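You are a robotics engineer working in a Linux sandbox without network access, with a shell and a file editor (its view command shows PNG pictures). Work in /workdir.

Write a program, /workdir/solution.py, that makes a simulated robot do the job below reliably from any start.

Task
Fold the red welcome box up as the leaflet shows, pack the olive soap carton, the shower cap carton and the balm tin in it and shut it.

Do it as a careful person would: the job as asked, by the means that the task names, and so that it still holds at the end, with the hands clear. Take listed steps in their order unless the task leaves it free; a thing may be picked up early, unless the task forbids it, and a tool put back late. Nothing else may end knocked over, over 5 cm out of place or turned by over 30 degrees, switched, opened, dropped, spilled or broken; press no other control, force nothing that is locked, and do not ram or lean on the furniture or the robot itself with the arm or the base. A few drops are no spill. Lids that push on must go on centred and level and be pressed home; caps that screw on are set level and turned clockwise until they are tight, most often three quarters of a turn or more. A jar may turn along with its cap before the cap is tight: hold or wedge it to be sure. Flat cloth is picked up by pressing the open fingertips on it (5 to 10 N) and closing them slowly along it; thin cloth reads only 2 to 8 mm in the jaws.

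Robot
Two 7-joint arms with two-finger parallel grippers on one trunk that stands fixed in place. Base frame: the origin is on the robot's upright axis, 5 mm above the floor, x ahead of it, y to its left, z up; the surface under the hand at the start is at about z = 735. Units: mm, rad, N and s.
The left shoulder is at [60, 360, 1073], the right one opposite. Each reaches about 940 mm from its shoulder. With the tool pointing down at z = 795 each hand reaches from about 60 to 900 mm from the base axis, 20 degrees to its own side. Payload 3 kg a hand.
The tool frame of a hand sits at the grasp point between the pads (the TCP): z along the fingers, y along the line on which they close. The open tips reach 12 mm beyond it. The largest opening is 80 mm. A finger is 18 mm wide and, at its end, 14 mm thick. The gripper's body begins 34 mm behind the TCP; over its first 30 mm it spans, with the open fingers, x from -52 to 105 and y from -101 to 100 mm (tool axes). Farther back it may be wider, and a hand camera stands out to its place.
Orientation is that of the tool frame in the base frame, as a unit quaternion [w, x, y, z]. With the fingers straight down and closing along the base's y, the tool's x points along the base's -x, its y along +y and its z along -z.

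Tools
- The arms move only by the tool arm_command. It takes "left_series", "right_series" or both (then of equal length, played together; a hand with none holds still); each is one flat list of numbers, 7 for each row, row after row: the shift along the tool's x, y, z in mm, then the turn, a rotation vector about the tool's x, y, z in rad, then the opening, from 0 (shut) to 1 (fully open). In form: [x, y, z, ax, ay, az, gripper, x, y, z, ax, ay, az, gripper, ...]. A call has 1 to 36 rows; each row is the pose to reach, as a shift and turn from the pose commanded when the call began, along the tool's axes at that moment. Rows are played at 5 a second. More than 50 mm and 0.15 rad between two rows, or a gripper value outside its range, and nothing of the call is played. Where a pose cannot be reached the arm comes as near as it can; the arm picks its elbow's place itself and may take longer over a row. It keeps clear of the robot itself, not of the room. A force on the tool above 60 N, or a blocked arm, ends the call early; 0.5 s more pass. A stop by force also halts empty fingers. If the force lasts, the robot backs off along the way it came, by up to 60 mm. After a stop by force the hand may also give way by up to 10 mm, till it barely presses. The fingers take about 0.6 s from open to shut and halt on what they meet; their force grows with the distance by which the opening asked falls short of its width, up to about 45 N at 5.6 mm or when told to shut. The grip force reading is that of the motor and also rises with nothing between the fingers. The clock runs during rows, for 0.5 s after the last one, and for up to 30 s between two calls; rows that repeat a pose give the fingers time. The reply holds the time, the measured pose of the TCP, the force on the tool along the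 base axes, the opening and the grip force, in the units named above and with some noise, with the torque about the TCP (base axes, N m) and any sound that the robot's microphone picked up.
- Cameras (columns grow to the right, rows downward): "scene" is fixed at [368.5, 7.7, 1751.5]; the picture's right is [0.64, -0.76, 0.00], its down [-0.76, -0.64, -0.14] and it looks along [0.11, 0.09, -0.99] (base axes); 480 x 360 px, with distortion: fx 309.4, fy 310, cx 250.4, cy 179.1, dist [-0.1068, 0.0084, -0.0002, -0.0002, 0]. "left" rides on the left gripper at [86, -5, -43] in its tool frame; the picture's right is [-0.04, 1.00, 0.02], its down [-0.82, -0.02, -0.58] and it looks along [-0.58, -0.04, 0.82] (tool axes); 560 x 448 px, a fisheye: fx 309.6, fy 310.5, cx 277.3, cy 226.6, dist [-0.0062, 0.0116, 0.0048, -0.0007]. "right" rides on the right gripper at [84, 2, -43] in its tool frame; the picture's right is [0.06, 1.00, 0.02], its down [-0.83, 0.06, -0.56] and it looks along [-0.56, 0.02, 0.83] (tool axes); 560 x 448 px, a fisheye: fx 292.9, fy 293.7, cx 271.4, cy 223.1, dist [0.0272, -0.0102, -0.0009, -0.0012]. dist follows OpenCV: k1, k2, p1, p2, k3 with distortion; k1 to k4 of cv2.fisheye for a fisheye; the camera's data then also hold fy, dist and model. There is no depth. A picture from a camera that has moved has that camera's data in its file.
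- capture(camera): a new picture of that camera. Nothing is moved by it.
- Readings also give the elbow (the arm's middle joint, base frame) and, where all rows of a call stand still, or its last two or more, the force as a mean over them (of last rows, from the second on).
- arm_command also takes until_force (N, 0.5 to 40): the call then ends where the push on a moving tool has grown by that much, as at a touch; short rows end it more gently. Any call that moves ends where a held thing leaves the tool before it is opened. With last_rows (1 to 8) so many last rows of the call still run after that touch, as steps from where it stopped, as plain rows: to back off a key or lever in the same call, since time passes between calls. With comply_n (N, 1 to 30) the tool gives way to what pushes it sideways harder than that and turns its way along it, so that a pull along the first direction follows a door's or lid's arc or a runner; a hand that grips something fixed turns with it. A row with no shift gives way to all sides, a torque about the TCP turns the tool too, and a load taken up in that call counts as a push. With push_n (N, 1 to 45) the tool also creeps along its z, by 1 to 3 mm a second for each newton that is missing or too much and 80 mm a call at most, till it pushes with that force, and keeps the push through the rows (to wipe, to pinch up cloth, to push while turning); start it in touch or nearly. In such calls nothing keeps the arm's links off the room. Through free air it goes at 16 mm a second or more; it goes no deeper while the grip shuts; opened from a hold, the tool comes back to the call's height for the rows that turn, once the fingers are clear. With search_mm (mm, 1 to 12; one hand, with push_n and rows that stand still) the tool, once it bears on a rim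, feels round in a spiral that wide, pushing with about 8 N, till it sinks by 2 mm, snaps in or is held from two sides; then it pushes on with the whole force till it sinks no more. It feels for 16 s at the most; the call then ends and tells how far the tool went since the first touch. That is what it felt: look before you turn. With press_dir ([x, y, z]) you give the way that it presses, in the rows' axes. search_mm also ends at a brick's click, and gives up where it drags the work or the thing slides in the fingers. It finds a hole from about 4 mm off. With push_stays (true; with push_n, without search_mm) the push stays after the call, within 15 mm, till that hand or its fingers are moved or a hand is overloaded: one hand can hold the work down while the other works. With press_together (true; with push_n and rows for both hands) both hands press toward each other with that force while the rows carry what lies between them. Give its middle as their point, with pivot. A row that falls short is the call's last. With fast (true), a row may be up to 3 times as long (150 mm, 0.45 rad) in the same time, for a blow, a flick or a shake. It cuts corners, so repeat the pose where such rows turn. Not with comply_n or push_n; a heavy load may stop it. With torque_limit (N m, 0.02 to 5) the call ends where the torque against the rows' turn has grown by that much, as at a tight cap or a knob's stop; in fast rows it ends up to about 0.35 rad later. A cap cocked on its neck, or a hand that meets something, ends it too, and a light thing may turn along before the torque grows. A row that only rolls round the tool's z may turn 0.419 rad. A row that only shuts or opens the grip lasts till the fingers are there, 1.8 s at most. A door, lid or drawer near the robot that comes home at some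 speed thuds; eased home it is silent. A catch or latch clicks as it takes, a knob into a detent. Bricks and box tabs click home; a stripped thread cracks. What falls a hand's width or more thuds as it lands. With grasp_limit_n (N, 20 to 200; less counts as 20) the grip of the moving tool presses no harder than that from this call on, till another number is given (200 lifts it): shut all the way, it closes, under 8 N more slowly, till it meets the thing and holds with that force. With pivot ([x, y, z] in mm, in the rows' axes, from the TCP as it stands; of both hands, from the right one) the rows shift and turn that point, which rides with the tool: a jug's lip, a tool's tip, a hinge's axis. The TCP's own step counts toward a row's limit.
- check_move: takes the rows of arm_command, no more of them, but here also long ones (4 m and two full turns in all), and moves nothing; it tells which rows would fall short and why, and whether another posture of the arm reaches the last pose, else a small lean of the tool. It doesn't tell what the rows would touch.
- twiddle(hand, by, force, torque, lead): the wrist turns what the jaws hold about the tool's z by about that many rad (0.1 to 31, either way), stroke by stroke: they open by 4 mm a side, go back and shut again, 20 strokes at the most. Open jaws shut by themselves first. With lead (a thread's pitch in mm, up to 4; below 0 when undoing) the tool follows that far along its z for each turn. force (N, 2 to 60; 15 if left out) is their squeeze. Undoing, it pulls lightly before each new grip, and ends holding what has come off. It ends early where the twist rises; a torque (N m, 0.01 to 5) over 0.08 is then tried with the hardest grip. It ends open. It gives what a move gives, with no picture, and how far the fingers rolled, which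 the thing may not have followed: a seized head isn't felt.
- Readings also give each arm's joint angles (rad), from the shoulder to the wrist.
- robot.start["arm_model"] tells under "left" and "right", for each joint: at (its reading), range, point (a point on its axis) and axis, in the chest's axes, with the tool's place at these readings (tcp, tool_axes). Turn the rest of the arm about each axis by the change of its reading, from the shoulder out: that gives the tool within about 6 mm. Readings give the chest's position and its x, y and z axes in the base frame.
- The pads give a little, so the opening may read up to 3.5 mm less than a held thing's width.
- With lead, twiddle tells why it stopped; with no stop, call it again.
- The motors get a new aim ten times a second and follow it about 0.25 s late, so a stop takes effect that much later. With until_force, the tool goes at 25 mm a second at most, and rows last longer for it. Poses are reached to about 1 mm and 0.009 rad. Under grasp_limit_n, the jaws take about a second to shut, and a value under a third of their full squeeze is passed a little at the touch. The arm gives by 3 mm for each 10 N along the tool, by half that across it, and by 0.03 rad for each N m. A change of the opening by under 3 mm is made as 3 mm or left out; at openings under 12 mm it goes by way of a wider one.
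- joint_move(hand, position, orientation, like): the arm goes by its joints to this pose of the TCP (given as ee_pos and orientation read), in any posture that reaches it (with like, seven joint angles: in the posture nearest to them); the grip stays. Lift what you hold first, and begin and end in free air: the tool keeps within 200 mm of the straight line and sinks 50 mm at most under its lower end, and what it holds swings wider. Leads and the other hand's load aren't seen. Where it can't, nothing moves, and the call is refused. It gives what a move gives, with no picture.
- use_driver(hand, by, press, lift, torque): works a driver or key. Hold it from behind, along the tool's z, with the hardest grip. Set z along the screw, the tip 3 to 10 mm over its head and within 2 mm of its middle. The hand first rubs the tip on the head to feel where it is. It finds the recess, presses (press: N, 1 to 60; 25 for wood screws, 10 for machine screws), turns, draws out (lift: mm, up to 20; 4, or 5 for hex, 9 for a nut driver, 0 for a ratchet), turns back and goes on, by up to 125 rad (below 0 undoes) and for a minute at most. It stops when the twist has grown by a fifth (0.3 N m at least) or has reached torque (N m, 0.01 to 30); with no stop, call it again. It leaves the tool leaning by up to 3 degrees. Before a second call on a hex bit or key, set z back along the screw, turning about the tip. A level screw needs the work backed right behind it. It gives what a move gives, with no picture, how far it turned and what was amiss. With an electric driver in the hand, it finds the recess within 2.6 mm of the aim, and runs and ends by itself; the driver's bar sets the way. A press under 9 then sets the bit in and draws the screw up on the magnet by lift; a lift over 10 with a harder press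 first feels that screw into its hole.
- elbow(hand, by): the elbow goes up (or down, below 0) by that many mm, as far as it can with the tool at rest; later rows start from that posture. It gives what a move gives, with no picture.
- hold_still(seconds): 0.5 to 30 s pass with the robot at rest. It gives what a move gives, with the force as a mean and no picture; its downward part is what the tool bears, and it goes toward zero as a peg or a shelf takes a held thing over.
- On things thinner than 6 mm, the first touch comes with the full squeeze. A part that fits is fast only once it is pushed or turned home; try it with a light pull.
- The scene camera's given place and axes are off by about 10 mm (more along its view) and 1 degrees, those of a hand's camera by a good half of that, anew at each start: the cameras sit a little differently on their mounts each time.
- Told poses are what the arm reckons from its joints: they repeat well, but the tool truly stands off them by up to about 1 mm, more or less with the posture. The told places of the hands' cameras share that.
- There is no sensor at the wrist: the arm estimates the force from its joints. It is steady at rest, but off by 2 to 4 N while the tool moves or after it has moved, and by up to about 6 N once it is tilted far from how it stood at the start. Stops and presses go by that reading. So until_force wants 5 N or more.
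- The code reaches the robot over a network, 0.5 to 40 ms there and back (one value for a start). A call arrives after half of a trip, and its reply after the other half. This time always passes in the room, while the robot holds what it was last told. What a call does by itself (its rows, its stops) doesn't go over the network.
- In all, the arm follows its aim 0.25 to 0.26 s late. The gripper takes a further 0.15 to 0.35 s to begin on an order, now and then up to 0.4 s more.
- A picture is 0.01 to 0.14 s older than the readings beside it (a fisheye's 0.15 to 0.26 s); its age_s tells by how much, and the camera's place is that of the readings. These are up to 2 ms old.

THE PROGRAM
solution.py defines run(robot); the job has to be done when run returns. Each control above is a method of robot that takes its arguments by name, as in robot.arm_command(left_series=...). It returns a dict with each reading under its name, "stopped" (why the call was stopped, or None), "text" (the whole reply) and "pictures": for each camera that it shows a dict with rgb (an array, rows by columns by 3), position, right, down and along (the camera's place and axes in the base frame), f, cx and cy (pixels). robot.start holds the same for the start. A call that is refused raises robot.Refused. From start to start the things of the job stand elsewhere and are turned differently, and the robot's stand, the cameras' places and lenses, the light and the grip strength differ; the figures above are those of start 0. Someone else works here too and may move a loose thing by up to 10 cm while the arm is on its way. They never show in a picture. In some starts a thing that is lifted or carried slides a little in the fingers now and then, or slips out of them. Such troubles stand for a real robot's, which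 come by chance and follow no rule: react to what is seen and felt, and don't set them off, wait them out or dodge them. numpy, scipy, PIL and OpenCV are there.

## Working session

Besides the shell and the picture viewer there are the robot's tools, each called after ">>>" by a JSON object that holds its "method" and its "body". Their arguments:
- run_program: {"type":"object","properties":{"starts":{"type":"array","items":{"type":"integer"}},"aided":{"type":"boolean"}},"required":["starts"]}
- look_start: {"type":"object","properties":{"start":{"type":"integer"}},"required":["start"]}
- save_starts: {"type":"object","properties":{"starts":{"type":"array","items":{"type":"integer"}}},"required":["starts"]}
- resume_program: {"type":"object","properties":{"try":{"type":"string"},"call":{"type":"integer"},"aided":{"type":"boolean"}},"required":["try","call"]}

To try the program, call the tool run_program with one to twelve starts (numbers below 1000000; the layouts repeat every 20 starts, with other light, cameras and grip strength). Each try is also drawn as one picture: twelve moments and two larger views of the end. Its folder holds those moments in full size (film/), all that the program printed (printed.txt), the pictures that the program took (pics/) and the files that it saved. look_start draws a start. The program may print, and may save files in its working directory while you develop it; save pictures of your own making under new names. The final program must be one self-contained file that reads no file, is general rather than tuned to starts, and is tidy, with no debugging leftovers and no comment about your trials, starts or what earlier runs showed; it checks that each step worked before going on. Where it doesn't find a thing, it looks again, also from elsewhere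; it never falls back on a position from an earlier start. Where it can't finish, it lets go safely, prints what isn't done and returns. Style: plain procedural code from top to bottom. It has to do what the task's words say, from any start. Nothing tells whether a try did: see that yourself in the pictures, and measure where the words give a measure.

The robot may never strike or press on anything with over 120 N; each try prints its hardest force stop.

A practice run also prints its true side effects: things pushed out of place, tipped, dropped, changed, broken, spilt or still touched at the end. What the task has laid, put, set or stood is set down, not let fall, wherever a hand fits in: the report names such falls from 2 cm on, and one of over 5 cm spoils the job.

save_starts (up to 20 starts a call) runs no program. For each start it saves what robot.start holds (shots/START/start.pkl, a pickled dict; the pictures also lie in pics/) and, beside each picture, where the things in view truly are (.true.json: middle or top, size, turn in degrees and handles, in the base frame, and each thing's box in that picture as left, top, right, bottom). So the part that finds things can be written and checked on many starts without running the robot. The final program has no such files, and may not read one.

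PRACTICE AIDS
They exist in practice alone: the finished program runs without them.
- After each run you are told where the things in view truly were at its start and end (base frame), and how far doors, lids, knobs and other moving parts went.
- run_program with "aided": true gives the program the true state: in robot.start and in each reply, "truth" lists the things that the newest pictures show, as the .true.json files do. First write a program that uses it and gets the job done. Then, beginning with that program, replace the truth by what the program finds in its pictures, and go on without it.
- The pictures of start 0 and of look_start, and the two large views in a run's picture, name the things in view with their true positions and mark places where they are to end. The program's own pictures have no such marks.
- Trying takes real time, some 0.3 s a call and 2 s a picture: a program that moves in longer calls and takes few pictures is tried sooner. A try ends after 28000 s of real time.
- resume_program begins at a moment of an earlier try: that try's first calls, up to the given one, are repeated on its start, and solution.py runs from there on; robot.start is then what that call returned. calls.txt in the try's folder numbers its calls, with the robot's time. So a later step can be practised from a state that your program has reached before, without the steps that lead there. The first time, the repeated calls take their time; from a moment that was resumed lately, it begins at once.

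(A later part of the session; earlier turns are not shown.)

```bash
cd /workdir && ls && ls src dev && wc -l src/* dev/*.py && cat src/10_head.py src/20_geom.py src/30_motion.py
```

```text
dev
pics
runs
shots
solution.py
src
start0
tmp
dev:
build.py
e1.py
e2.py
e3.py
e4.py
e5.py
e5b.py
e6.py
e7.py
e8.py
e8b.py
geo.py
lib0.py
m1.py
m2.py
maps.py
shim.py
show.py
t1.py
v.py
vis0.py

src:
10_head.py
20_geom.py
30_motion.py
40_see.py
50_place.py
60_fold.py
   63 src/10_head.py
   79 src/20_geom.py
  125 src/30_motion.py
  218 src/40_see.py
   98 src/50_place.py
  172 src/60_fold.py
   11 dev/build.py
   26 dev/e1.py
   35 dev/e2.py
   35 dev/e3.py
   29 dev/e4.py
   33 dev/e5.py
   34 dev/e5b.py
   30 dev/e6.py
   30 dev/e7.py
   38 dev/e8.py
   40 dev/e8b.py
   46 dev/geo.py
  116 dev/lib0.py
   20 dev/m1.py
   18 dev/m2.py
   22 dev/maps.py
   69 dev/shim.py
   39 dev/show.py
   13 dev/t1.py
   25 dev/v.py
   23 dev/vis0.py
 1487 total
"""Fold the red welcome box as its leaflet shows, pack the three toiletries in it and shut it.

Lengths are in mm, angles in degrees and forces in N.  The box frame has its origin on the table
under the middle of the base; u runs toward the box's right side, v toward the lid and z up.
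A hand's pose is (middle of the fingertips, rotation matrix, opening).
"""
import cv2
import numpy as np
from scipy import ndimage
from scipy.optimize import least_squares
from scipy.spatial.transform import Rotation

HANDS = ("left", "right")
SIDE = {"left": 1, "right": -1}
SHOULDER = {"left": np.array([60.0, 360.0]), "right": np.array([60.0, -360.0])}
MID_HEADING = {"left": 110.0, "right": 260.0}
DOWN = np.diag([1.0, -1.0, -1.0])
UP = np.array([0.0, 0.0, 1.0])
TIP = 12.0
CARD = 3.0
BITE = 4.5
WORK_YAW = 55.0
CELL = 4.0
MAP_X = np.arange(100.0, 1050.0, CELL)
MAP_Y = np.arange(-500.0, 800.0, CELL)


def mirrored(outline):
    return [(-u, v) for u, v in outline[::-1]]


def symmetric(half):
    return half + mirrored(half)


SIDE_WALL = [(86.5, -63.1), (137.7, -63.1), (137.7, 63.1), (86.5, 63.1)]
FRONT_EAR = [(89.5, -123.1), (126.2, -123.1), (136.2, -103.1), (136.2, -63.1), (89.5, -63.1)]
BACK_EAR = [(89.5, 63.1), (136.2, 63.1), (136.2, 101.1), (126.2, 121.1), (89.5, 121.1)]
WING = [(82.3, 125.0), (96.3, 132.5), (106.3, 141.5), (116.3, 155.5), (126.3, 174.5), (126.3, 220.5), (82.3, 235.5)]

# name: (parent, a point of the crease, the way from the crease into the panel, outline in the flat blank)
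PANELS = {
    "base": (None, (0, 0), (0, 0), symmetric([(86.5, -66.6), (86.5, 66.6)])),
    "side+": ("base", (86.5, 0), (1, 0), SIDE_WALL),
    "side-": ("base", (-86.5, 0), (-1, 0), mirrored(SIDE_WALL)),
    "front ear+": ("side+", (0, -63.1), (0, -1), FRONT_EAR),
    "front ear-": ("side-", (0, -63.1), (0, -1), mirrored(FRONT_EAR)),
    "back ear+": ("side+", (0, 63.1), (0, 1), BACK_EAR),
    "back ear-": ("side-", (0, 63.1), (0, 1), mirrored(BACK_EAR)),
    "front wall": ("base", (0, -66.6), (0, -1), symmetric([(87.5, -117.6), (87.5, -66.6)])),
    "wall top": ("front wall", (0, -117.6), (0, -1), symmetric([(87.5, -124.4), (87.5, -117.6)])),
    "inner wall": ("wall top", (0, -124.4), (0, -1), symmetric([(81.0, -174.0), (83.7, -124.4)])),
    "back wall": ("base", (0, 66.6), (0, 1), symmetric([(87.5, 66.6), (87.5, 117.5)])),
    "lid": ("back wall", (0, 117.5), (0, 1), symmetric([(83.8, 117.5), (83.8, 240.6)])),
    "wing+": ("lid", (82.3, 0), (1, 0), WING),
    "wing-": ("lid", (-82.3, 0), (-1, 0), mirrored(WING)),
    "flap": ("lid", (0, 240.6), (0, 1), symmetric([(78.0, 240.6), (66.0, 285.5)])),
}
MARK = {1: "+", -1: "-"}

state = {}


# ---------------------------------------------------------------- geometry

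def sind(angle):
    return np.sin(np.radians(angle))


def cosd(angle):
    return np.cos(np.radians(angle))


def wrap(angle, middle=0.0):
    return (angle - middle + 180.0) % 360.0 - 180.0 + middle


def bearing(way):
    return np.degrees(np.arctan2(way[1], way[0]))


def level(heading):
    return np.array([cosd(heading), sind(heading), 0.0])


def turn(axis, angle):
    return cv2.Rodrigues(np.asarray(axis, float) * np.radians(angle))[0]


def attitude(heading, lean=(0.0, 0.0)):
    """A hand that points down, its camera toward `heading`, its wrist leaning by `lean` along the two level axes."""
    return turn((-lean[1], lean[0], 0.0), 1.0) @ turn(UP, heading) @ DOWN


def heading_and_lean(hand, rotation):
    """The inverse of attitude(), with the heading in the range that this hand's wrist can turn through."""
    wrist = -rotation[:, 2]
    sideways = np.hypot(wrist[0], wrist[1])
    lean = wrist[:2] / max(sideways, 1e-9) * np.degrees(np.arctan2(sideways, wrist[2]))
    upright = turn((lean[1], -lean[0], 0.0), 1.0) @ rotation
    return np.array([wrap(bearing(upright[:, 0]), MID_HEADING[hand]), lean[0], lean[1]])


def to_world(point, box=None):
    box = box or state["box"]
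    return np.asarray(point, float) @ turn(UP, box["yaw"]).T + [box["x"], box["y"], box["z"]]


def to_box(point):
    box = state["box"]
    return (np.asarray(point, float) - [box["x"], box["y"], box["z"]]) @ turn(UP, box["yaw"])


def pose(point, rotation, opening, spot=(0.0, 0.0, 0.0)):
    """The hand's pose that puts `spot` of the fingers (tool axes) on `point`; point and rotation in the box frame."""
    return to_world(np.asarray(point, float) - rotation @ np.asarray(spot, float)), turn(UP, state["box"]["yaw"]) @ rotation, opening


def shifted(start, by, opening=None):
    return start[0] + by, start[1], start[2] if opening is None else opening


def panel_frames(box):
    """For each panel the rotation and shift that take it from the flat blank (mid-card at z = 0) into the world."""
    rotation = turn(UP, box["yaw"]) @ turn((-1, 0, 0), box["tipped"])
    pivot = np.array([0.0, 66.6, 0.0])
    frames = {"base": (rotation, to_world(pivot + UP * CARD / 2, box) - rotation @ pivot)}
    for name, (parent, crease, way, _) in PANELS.items():
        if parent:
            rotation, shift = frames[parent]
            folded = rotation @ turn((way[1], -way[0], 0), box[name])
            point = np.array([crease[0], crease[1], 0.0])
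            frames[name] = (folded, shift + (rotation - folded) @ point)
    return frames


def panel_point(name, u, v, above=0.0):
    """Where a point of the flat blank is now, in the box frame."""
    rotation, shift = panel_frames(state["box"])[name]
    return to_box(rotation @ np.array([u, v, above]) + shift)


# ---------------------------------------------------------------- moving

def measured(hand):
    reply = state["reply"]
    w, x, y, z = reply[hand + "_orientation"]
    rotation = Rotation.from_quat([x, y, z, w]).as_matrix()
    return np.array(reply[hand + "_ee_pos"]) + TIP * rotation[:, 2], rotation, reply[hand + "_gripper_width"]


def force_on(hand):
    return np.array(state["reply"][hand + "_contact_force"])


def send(rows, **options):
    """Play poses (per hand, equally many) as rows.  Tells how it ended: "done", "stopped" or "short"."""
    count = len(next(iter(rows.values())))
    for first in range(0, count, 36):
        series = {}
        for hand, poses in rows.items():
            tip, axes, _ = state[hand]
            numbers = []
            for point, rotation, opening in poses[first:first + 36]:
                numbers += list(axes.T @ (point - TIP * rotation[:, 2] - tip + TIP * axes[:, 2]))
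                numbers += list(Rotation.from_matrix(axes.T @ rotation).as_rotvec())
                numbers.append(np.clip(opening / 80.0, 0.0, 1.0))
            series[hand + "_series"] = [float(number) for number in numbers]
        reply = state["reply"] = state["robot"].arm_command(**series, **options)
        short = [hand for hand in rows if hand + " hand out of reach" in reply["text"]]
        for hand, poses in rows.items():
            begin, end = state[hand], poses[first:first + 36][-1]
            if hand in short or "now the measured one" in reply["text"]:
                state[hand] = measured(hand)[:2] + (end[2],)
            elif reply["stopped"]:
                state[hand] = nearest_on_path([begin] + poses[first:first + 36], measured(hand)[0])
            else:
                state[hand] = end
        if reply["stopped"]:
            return "stopped"
        if short:
            return "short"
    return "done"


def nearest_on_path(poses, point):
    feet = []
    for begin, end in zip(poses, poses[1:]):
        way = end[0] - begin[0]
        feet.append((begin[0] + way * np.clip((point - begin[0]) @ way / max(way @ way, 1e-9), 0, 1), end[1], end[2]))
    return min(feet, key=lambda foot: np.linalg.norm(foot[0] - point))


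def follow(paths, speed=200.0, spin=38.0, wait=0, **options):
    """Lead the hands through their waypoints together, at `speed` mm/s and `spin` degrees/s at most."""
    rows = {hand: [] for hand in paths}
    last = {hand: state[hand] for hand in paths}
    for index in range(max(len(path) for path in paths.values())):
        goal = {hand: path[min(index, len(path) - 1)] for hand, path in paths.items()}
        begin = {hand: heading_and_lean(hand, last[hand][1]) for hand in paths}
        change = {hand: heading_and_lean(hand, goal[hand][1]) - begin[hand] for hand in paths}
        seconds = max(max(np.linalg.norm(goal[hand][0] - last[hand][0]) / speed, np.linalg.norm(change[hand]) / spin) for hand in paths)
        steps = max(1, int(np.ceil(5 * seconds - 0.05)))
        for hand in paths:
            for part in np.arange(1, steps + 1) / steps:
                angles = begin[hand] + part * change[hand]
                rows[hand].append((last[hand][0] + part * (goal[hand][0] - last[hand][0]), attitude(angles[0], angles[1:]), goal[hand][2]))
        last = goal
    return send({hand: poses + poses[-1:] * wait for hand, poses in rows.items()}, **options)


def move(paths, **options):
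    """Like follow(), for moves that have to get to their end."""
    outcome = follow(paths, **options)
    if outcome != "done":
        raise RuntimeError("a hand could not reach its place" if outcome == "short" else "a hand met something on its way")


def pause(seconds):
    state["reply"] = state["robot"].hold_still(seconds=seconds)


def set_jaws(hand, opening, **options):
    follow({hand: [shifted(state[hand], 0.0, opening)]}, wait=2, **options)
    return measured(hand)[2]


def settle(hands):
    """For hands at rest in free air: bring the pose that is kept for them into line with their readings."""
    for hand in hands:
        error = measured(hand)[0] - state[hand][0]
        state[hand] = shifted(state[hand], error * (1.0 if np.linalg.norm(error) > 2.5 else 0.3))


def rise(hands, height=70.0):
    move({hand: [shifted(state[hand], (height - 5) * UP), shifted(state[hand], height * UP)] for hand in hands}, speed=150, wait=1)
    settle(hands)


def travel(goals, height):
    """Go up to `height` above the table, across, and down to the goals, the last bit slowly and by feel."""
    across, down = {}, {}
    for hand, goal in goals.items():
        top = max(state["box"]["z"] + height, goal[0][2])
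        across[hand] = [shifted(state[hand], UP * max(0.0, top - state[hand][0][2])), shifted(goal, UP * (top - goal[0][2]))]
        if top > goal[0][2]:
            across[hand].append(shifted(goal, UP * min(20.0, top - goal[0][2])))
            down[hand] = [goal]
    move(across, wait=1)
    settle(goals)
    if down:
        move(down, speed=25, until_force=15)


def feel(ways, force=6.0, speed=10.0):
    """Move hands along their ways until one of them touches.  Tells whether it did."""
    return follow({hand: [shifted(state[hand], way)] for hand, way in ways.items()}, speed=speed, until_force=force) == "stopped"


def hold_down(hand, force, by=np.zeros(3)):
    """Press on what the fingertips touch, shifting them by `by`, and keep pressing."""
    for _ in range(2):
        down = [float(number) for number in state[hand][1].T @ -UP]
        follow({hand: [shifted(state[hand], by)]}, speed=10.0, wait=5, push_n=force, push_stays=True, press_dir=down)
        by = 0.17 * force_on(hand) * [1, 1, 0]
```

```bash
cd /workdir && cat src/40_see.py src/50_place.py
```

```text
# ---------------------------------------------------------------- seeing the box

def as_view(hand, picture):
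    return dict(picture, hand=hand, rgb=picture["rgb"].astype(np.float32),
                axes=np.stack([picture["right"], picture["down"], picture["along"]], axis=1))


def snap(hands):
    pause(0.5)
    return [as_view(hand, state["robot"].capture(camera=hand)["pictures"][hand]) for hand in hands]


def eye(view, trims=None):
    """The camera's place and axes, corrected by what was learnt about its mount."""
    trim = (trims or state["trims"])[view["hand"]]
    return view["position"] + view["axes"] @ trim[:3], view["axes"] @ turn(trim[3:], 1.0)


def project(view, points, trims=None):
    place, axes = eye(view, trims)
    local = (points - place) @ axes
    radius = np.hypot(local[..., 0], local[..., 1]) + 1e-9
    angle = np.arctan2(radius, local[..., 2])
    square = np.minimum(angle, 1.2) ** 2
    k = view["dist"]
    scale = angle * (1 + square * (k[0] + square * (k[1] + square * (k[2] + square * k[3])))) / radius
    return np.stack([view["f"] * local[..., 0] * scale + view["cx"], view["fy"] * local[..., 1] * scale + view["cy"]], axis=-1)


def in_picture(view, pixels):
    height, width = view["rgb"].shape[:2]
    column, row = pixels[..., 0], pixels[..., 1]
    lit = np.hypot(column - view["cx"], row - view["cy"]) < 0.52 * width
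    return lit & (column > 2) & (column < width - 3) & (row > 2) & (row < height - 3)


def colours_at(view, pixels):
    pixels = pixels.astype(np.float32)
    return cv2.remap(view["rgb"], pixels[..., 0], pixels[..., 1], cv2.INTER_LINEAR)


def redness(colours):
    return (colours[..., 0] - colours[..., 1]) / (colours[..., 0] + colours[..., 1] + 12.0)


def from_above(view, height, xs=MAP_X, ys=MAP_Y):
    """The picture laid out on a level plane, and which cells of the plane it covers."""
    pixels = project(view, np.stack(np.meshgrid(xs, ys, [height], indexing="ij"), axis=-1)[:, :, 0])
    return colours_at(view, pixels), in_picture(view, pixels)


def flat_blank(x, y, z, yaw):
    return dict({name: 0.0 for name in PANELS if name != "base"}, x=x, y=y, z=z, yaw=yaw, tipped=0.0)


def footprint(box):
    cells = np.zeros((MAP_X.size, MAP_Y.size), np.uint8)
    for name, (rotation, shift) in panel_frames(box).items():
        corners = np.array(PANELS[name][3]) @ rotation[:, :2].T + shift
        cv2.fillConvexPoly(cells, np.round((corners[:, 1::-1] - [MAP_Y[0], MAP_X[0]]) / CELL).astype(np.int32), 1)
    return cells


def find_blank(views, height):
    """The flat blank's rough place, by matching its outline with what is red on the table; None if it isn't there."""
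    votes = np.zeros((MAP_X.size, MAP_Y.size), np.float32)
    for view in views:
        colours, seen = from_above(view, height)
        votes += seen * np.where(redness(colours) > 0.33, 1.5, -1.0)
    votes = np.pad(np.clip(votes, -1, 1), 80)
    best = (0.0, None)
    for yaw in range(-180, 180, 4):
        shape = footprint(flat_blank(MAP_X[80], MAP_Y[80], height, yaw))[:161, :161].astype(np.float32)
        scores = cv2.matchTemplate(votes, 2 * shape - cv2.dilate(shape, np.ones((9, 9))), cv2.TM_CCORR) / shape.sum()
        row, column = np.unravel_index(scores.argmax(), scores.shape)
        if scores.max() > best[0]:
            best = (scores.max(), flat_blank(MAP_X[row], MAP_Y[column], height, yaw))
    return best[1] if best[0] > 0.8 else None


def bare_table(view):
    """The cells in which this view shows the table's top or the blank."""
    colours, seen = from_above(view, state["box"]["z"])
    logs = np.log(cv2.GaussianBlur(colours, (0, 0), 0.8) + 6.0)
    tint = np.stack([logs[..., 0] - logs[..., 1], logs[..., 2] - logs[..., 1]], axis=-1)
    away = ndimage.distance_transform_edt(1 - footprint(state["box"])) * CELL
    ring = seen & (away > 12) & (away < 45) & (redness(colours) < 0.15)
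    if ring.sum() < 200:
        return np.zeros_like(seen)
    lighter = logs[..., 0] - np.median(logs[ring][:, 0])
    bare = seen & (np.linalg.norm(tint - np.median(tint[ring], axis=0), axis=-1) < np.interp(lighter, [-0.3, 0.2, 0.7, 0.8], [0.3, 0.15, 0.12, 0.0]))
    parts, _ = ndimage.label(ndimage.binary_opening(bare | (away < 14), iterations=3))
    return parts == np.median(parts[away == 0])


def map_table(views):
    """Note the table's near edge (from the last view) and, for each cell, the distance to the nearest other thing."""
    bares = [bare_table(view) for view in views]
    columns = [k for k in range(MAP_Y.size) if abs(MAP_Y[k] - state["box"]["y"]) < 300 and bares[-1][:, k].any()]
    rim = np.array([(MAP_X[bares[-1][:, k].argmax()], MAP_Y[k]) for k in columns])
    lines = [(level(skew)[:2], offset) for skew in np.arange(-25, 25, 0.5) for offset in rim[::3] @ level(skew)[:2]]
    inward, offset = state["edge"] = max(lines, key=lambda line: np.sum(np.abs(rim @ line[0] - line[1]) < 5))
    free = np.any(bares, axis=0) | (MAP_X[:, None] * inward[0] + MAP_Y * inward[1] < offset + 25)
    free = ~ndimage.binary_opening(~free, iterations=2)
    state["room"] = (ndimage.distance_transform_edt(free) - ndimage.distance_transform_edt(~free)) * CELL


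def room_at(points):
    cells = (np.asarray(points)[..., :2] - [MAP_X[0], MAP_Y[0]]) / CELL
    return ndimage.map_coordinates(state["room"], np.moveaxis(cells, -1, 0), order=1, mode="nearest")


def on_table(points):
    """How far points lie behind the table's near edge."""
    return np.asarray(points)[..., :2] @ state["edge"][0] - state["edge"][1]


def rim_samples():
    """Points along both rims of every panel: panel numbers, points and directions, in the flat blank."""
    samples = []
    for number, (_, _, _, outline) in enumerate(PANELS.values()):
        for start, end in zip(np.array(outline), np.roll(outline, -1, axis=0)):
            length = np.linalg.norm(end - start)
            way = (end - start) / length
            for along in np.linspace(4, length - 4, int(length / 6)):
                samples += [(number, *(start + along * way), face, *way, 0.0) for face in (-CARD / 2, CARD / 2)]
    samples = np.array(samples)
    return samples[:, 0].astype(int), samples[:, 1:4], samples[:, 4:]


def placed(box, numbers, points):
    frames = list(panel_frames(box).values())
    rotations, shifts = np.array([frame[0] for frame in frames]), np.array([frame[1] for frame in frames])
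    return np.einsum("nij,nj->ni", rotations[numbers], points) + shifts[numbers]


def first_hits(box, place, targets):
    """For rays from `place` through `targets`: the number of the panel met first (-1 for none) and where (1 at the target)."""
    nearest = np.full(len(targets), np.inf)
    numbers = np.full(len(targets), -1)
    for number, (name, (rotation, shift)) in enumerate(panel_frames(box).items()):
        corners = np.array(PANELS[name][3])
        edges = np.roll(corners, -1, axis=0) - corners
        normals = np.vstack([np.stack([edges[:, 1], -edges[:, 0], 0 * edges[:, 0]], axis=1), UP, -UP])
        limits = np.append(np.sum(normals[:-2, :2] * corners, axis=1), [CARD / 2, CARD / 2])
        slopes = (targets - place) @ rotation @ normals.T + 1e-12
        crossings = (limits - normals @ rotation.T @ (place - shift)) / slopes
        enters = np.where(slopes < 0, crossings, 0.0).max(axis=1)
        hit = (enters < np.where(slopes > 0, crossings, np.inf).min(axis=1)) & (enters < nearest)
        nearest[hit], numbers[hit] = enters[hit], number
    return numbers, nearest


def outline_matches(view, box, span):
    """Pair the rim points that stand against the background with the red border within `span` pixels of them."""
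    numbers, points, ways = rim_samples()
    place = eye(view)[0]
    spots = placed(box, numbers, points)
    ahead = placed(box, numbers, points + ways)
    across = np.cross(ahead - spots, spots - place)
    across /= np.linalg.norm(across, axis=1, keepdims=True)
    covered = {step: first_hits(box, place, spots + step * across)[0] >= 0 for step in (-5.0, -2.5, -0.2, 0.2, 2.5, 5.0)}
    outward = sum(way * (covered[-0.2 * way] & covered[-2.5 * way] & ~covered[0.2 * way] & ~covered[2.5 * way] & ~covered[5.0 * way]) for way in (1, -1))
    pixels = project(view, spots)
    normals = (project(view, ahead) - pixels)[:, ::-1] * [1, -1]
    normals *= np.sign(np.sum(normals * (project(view, spots + across * outward[:, None]) - pixels), axis=1, keepdims=True))
    keep = (outward != 0) & in_picture(view, pixels)
    if not keep.any():
        return numbers[:0], points[:0], pixels[:0], normals[:0], numbers[:0]
    numbers, points, pixels, normals = numbers[keep], points[keep], pixels[keep], normals[keep]
    normals /= np.linalg.norm(normals, axis=1, keepdims=True)

    steps = np.arange(-span - 3, span + 3.1, 0.5)
    tracks = pixels[:, None] + steps[:, None] * normals[:, None]
    colours = colours_at(view, tracks)
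    red, seen = redness(colours), in_picture(view, tracks)
    fall = (red[:, :-12] + red[:, 4:-8] - red[:, 8:-4] - red[:, 12:]) / 2
    fall *= (red[:, 2:-10] > 0.3) & (red[:, 12:] < 0.25) & seen[:, 12:] & seen[:, :-12]
    best = np.argmax(fall * (1 - 0.4 * np.abs(steps[6:-6]) / span), axis=1)
    rows = np.arange(len(best))
    excess = (colours[..., 0] - colours[..., 1])[rows[:, None], best[:, None] + np.arange(13)]
    inside, outside = excess[:, :3].mean(axis=1, keepdims=True), excess[:, -2:].mean(axis=1, keepdims=True)
    share = np.clip((excess - outside) / np.maximum(inside - outside, 1.0), 0, 1)
    found = pixels + (steps[best] - 0.25 + 0.5 * share.sum(axis=1))[:, None] * normals
    good = fall[rows, best] > 0.2
    return numbers[good], points[good], found[good], normals[good], numbers


def fit_box(views, box, spreads, spans=(14, 7, 3, 3), trim=False):
    """Fit the box's outline to the views.  `spreads` names what may change and how sure it was before.

    With `trim` the cameras' mounts are fitted too.  Gives the box and the share of its outline that was found in place.
    """
    names = list(spreads)
    prior = np.array([box[name] for name in names] + [0.0] * 12 * trim)
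    spread = np.array(list(spreads.values()) + [6.0, 6.0, 6.0, 0.6, 0.6, 0.6] * 2 * trim)
    values = np.concatenate([prior[:len(names)]] + [state["trims"][hand] for hand in HANDS if trim])

    def unpack(values):
        return dict(box, **dict(zip(names, values))), dict(zip(HANDS, values[-12:].reshape(2, 6))) if trim else state["trims"]

    def misses(values):
        trial, trims = unpack(values)
        return np.concatenate([np.sum((project(view, placed(trial, numbers, points), trims) - found) * normals, axis=1)
                               for view, (numbers, points, found, normals, _) in zip(views, matches)])

    for span in spans:
        matches = [outline_matches(view, unpack(values)[0], span) for view in views]
        for _ in range(3):
            miss = misses(values)
            slopes = np.stack([misses(values + 0.01 * unit) - miss for unit in np.eye(len(values))], axis=1) / 0.01
            weights = 0.5 / (1 + (miss / (0.25 * span)) ** 2)
            values = values - np.linalg.solve(slopes.T @ (slopes * weights[:, None]) + np.diag(spread ** -2.0),
                                              slopes.T @ (weights * miss) + (values - prior) / spread ** 2)
        state["trims"] = unpack(values)[1]
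    return unpack(values)[0], np.sum(np.abs(misses(values)) < 1.5) / max(1, sum(len(match[4]) for match in matches))


# ---------------------------------------------------------------- finding the blank and turning it to the hands

def within_reach(hand, point, reach=740.0):
    way = np.append(point[:2] - SHOULDER[hand], 0.0)
    return point + way * (np.clip(np.linalg.norm(way), 300.0, reach) / np.linalg.norm(way) - 1)


def survey():
    """Find the blank, fit the cameras' mounts to it and map the table.  Gives the views that were used."""
    table = 735.0
    for x, y in ((460, 240), (560, 330), (420, 60)):
        move({"left": [(np.array([x, y, table + 340]), attitude(180, (20, 0)), 80)],
              "right": [(np.array([400, -200, table + 320]), attitude(200), 80)]})
        views = snap(HANDS)
        box = find_blank(views, table)
        if box:
            break
    else:
        raise RuntimeError("the flat box was not found")
    middle = to_world((0, 40, 290), box)
    for left, right, lean in ((120, 290, 0), (60, 200, 0), (90, 245, 30)):
        move({"left": [(within_reach("left", middle + (150 - 4 * lean) * level(left)), attitude(left, -lean * level(left)), 80)],
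              "right": [(within_reach("right", middle + (190 + 6 * lean) * level(right)), attitude(right), 80)]})
        views += snap(HANDS[::-1])
    state["box"], share = fit_box(views, box, {"x": 30, "y": 30, "z": 15, "yaw": 8}, (20, 10, 5, 3, 3), trim=True)
    note('survey', share, state["box"], state["trims"])
    map_table(views)
    return views


def crowding(box, needs):
    """How far each (u, v, room, depth) of `needs` falls short of its room from other things and its depth on the table."""
    needs = np.asarray(needs, float)
    points = to_world(needs[:, :3] * [1, 1, 0], box)
    return np.maximum(0.0, np.concatenate([needs[:, 2] - room_at(points), needs[:, 3] - on_table(points)]))


def outline_needs(room):
    corners = [(86, -176), (134, -123), (138, -60), (138, 0), (138, 60), (134, 121), (126, 175), (126, 220), (66, 286)]
    return [(u, v, room, -999) for u, v in symmetric(corners) + [(0, -176), (0, 286)]] + [(0, 55, -999, 55)]


def best_place(needs, yaw=WORK_YAW):
    """The box's place that meets the needs and lies best between the two arms."""
    box = state["box"]

    def cost(place):
        trial = dict(box, x=place[0], y=place[1], yaw=yaw)
        return np.sum(crowding(trial, needs) ** 2) + 2 * np.hypot(place[0] - 540, place[1] - 60)

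    x, y = min(((x, y) for x in np.arange(380, 850, 10.0) for y in np.arange(-50, 450, 10.0)), key=cost)
    return dict(box, x=x, y=y, yaw=wrap(yaw, box["yaw"]))


def sliding_way(goal):
    """Places of the blank from where it lies to the goal, clear of the other things."""
    box = state["box"]
    count = int(abs(goal["yaw"] - box["yaw"]) / 8 + np.hypot(goal["x"] - box["x"], goal["y"] - box["y"]) / 40) + 4
    straight = np.linspace([box["x"], box["y"], box["yaw"]], [goal["x"], goal["y"], goal["yaw"]], count)

    def places(bends):
        return [dict(box, x=x, y=y, yaw=yaw) for x, y, yaw in straight + np.pad(bends.reshape(-1, 2), ((1, 1), (0, 1)))]

    def costs(bends):
        steps = np.diff(np.pad(bends.reshape(-1, 2), ((1, 1), (0, 0))), axis=0)
        return np.concatenate([0.5 * steps.ravel()] + [crowding(place, outline_needs(30)) for place in places(bends)[1:-1]])

    return places(least_squares(costs, np.ones(2 * count - 4), x_scale=10.0, diff_step=0.01, max_nfev=30).x)


def slide_blank(way):
    """Press a fingertip of each hand on the flat blank and slide it along the way."""
    across = level(100 - (way[-1]["yaw"] - way[0]["yaw"]) / 2 - state["box"]["yaw"])
    grips = {}
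    for hand in HANDS:
        lean = 8 * level(100) if hand == "left" else 16 * level(240)
        rotation = attitude(100 if hand == "left" else 240, lean)
        grips[hand] = (to_world(SIDE[hand] * 105 * across + UP * (CARD + 14)), rotation, 0)
    travel(grips, 150)
    for hand in HANDS:
        if not feel({hand: -30 * UP}):
            raise RuntimeError("the blank was not felt")
    spots = {hand: to_box(state[hand][0]) - 3.0 * UP for hand in HANDS}
    note('touch', spots)
    move({hand: [shifted(state[hand], -3.0 * UP)] for hand in HANDS}, speed=8)
    move({hand: [(to_world(spots[hand], place), grips[hand][1], 0) for place in way[1:]] for hand in HANDS}, speed=50)
    state["box"] = way[-1]
    rise(HANDS)


def look(spreads, v=20.0):
    """Look at the box from both its sides and fit what `spreads` names."""
    travel({hand: pose((SIDE[hand] * 150, v, 170), attitude(100 - 90 * SIDE[hand]), 80) for hand in HANDS}, 150)
    box, share = fit_box(snap(HANDS), state["box"], dict({"x": 20, "y": 20, "yaw": 8}, **spreads))
    state["box"] = box
    return share
```

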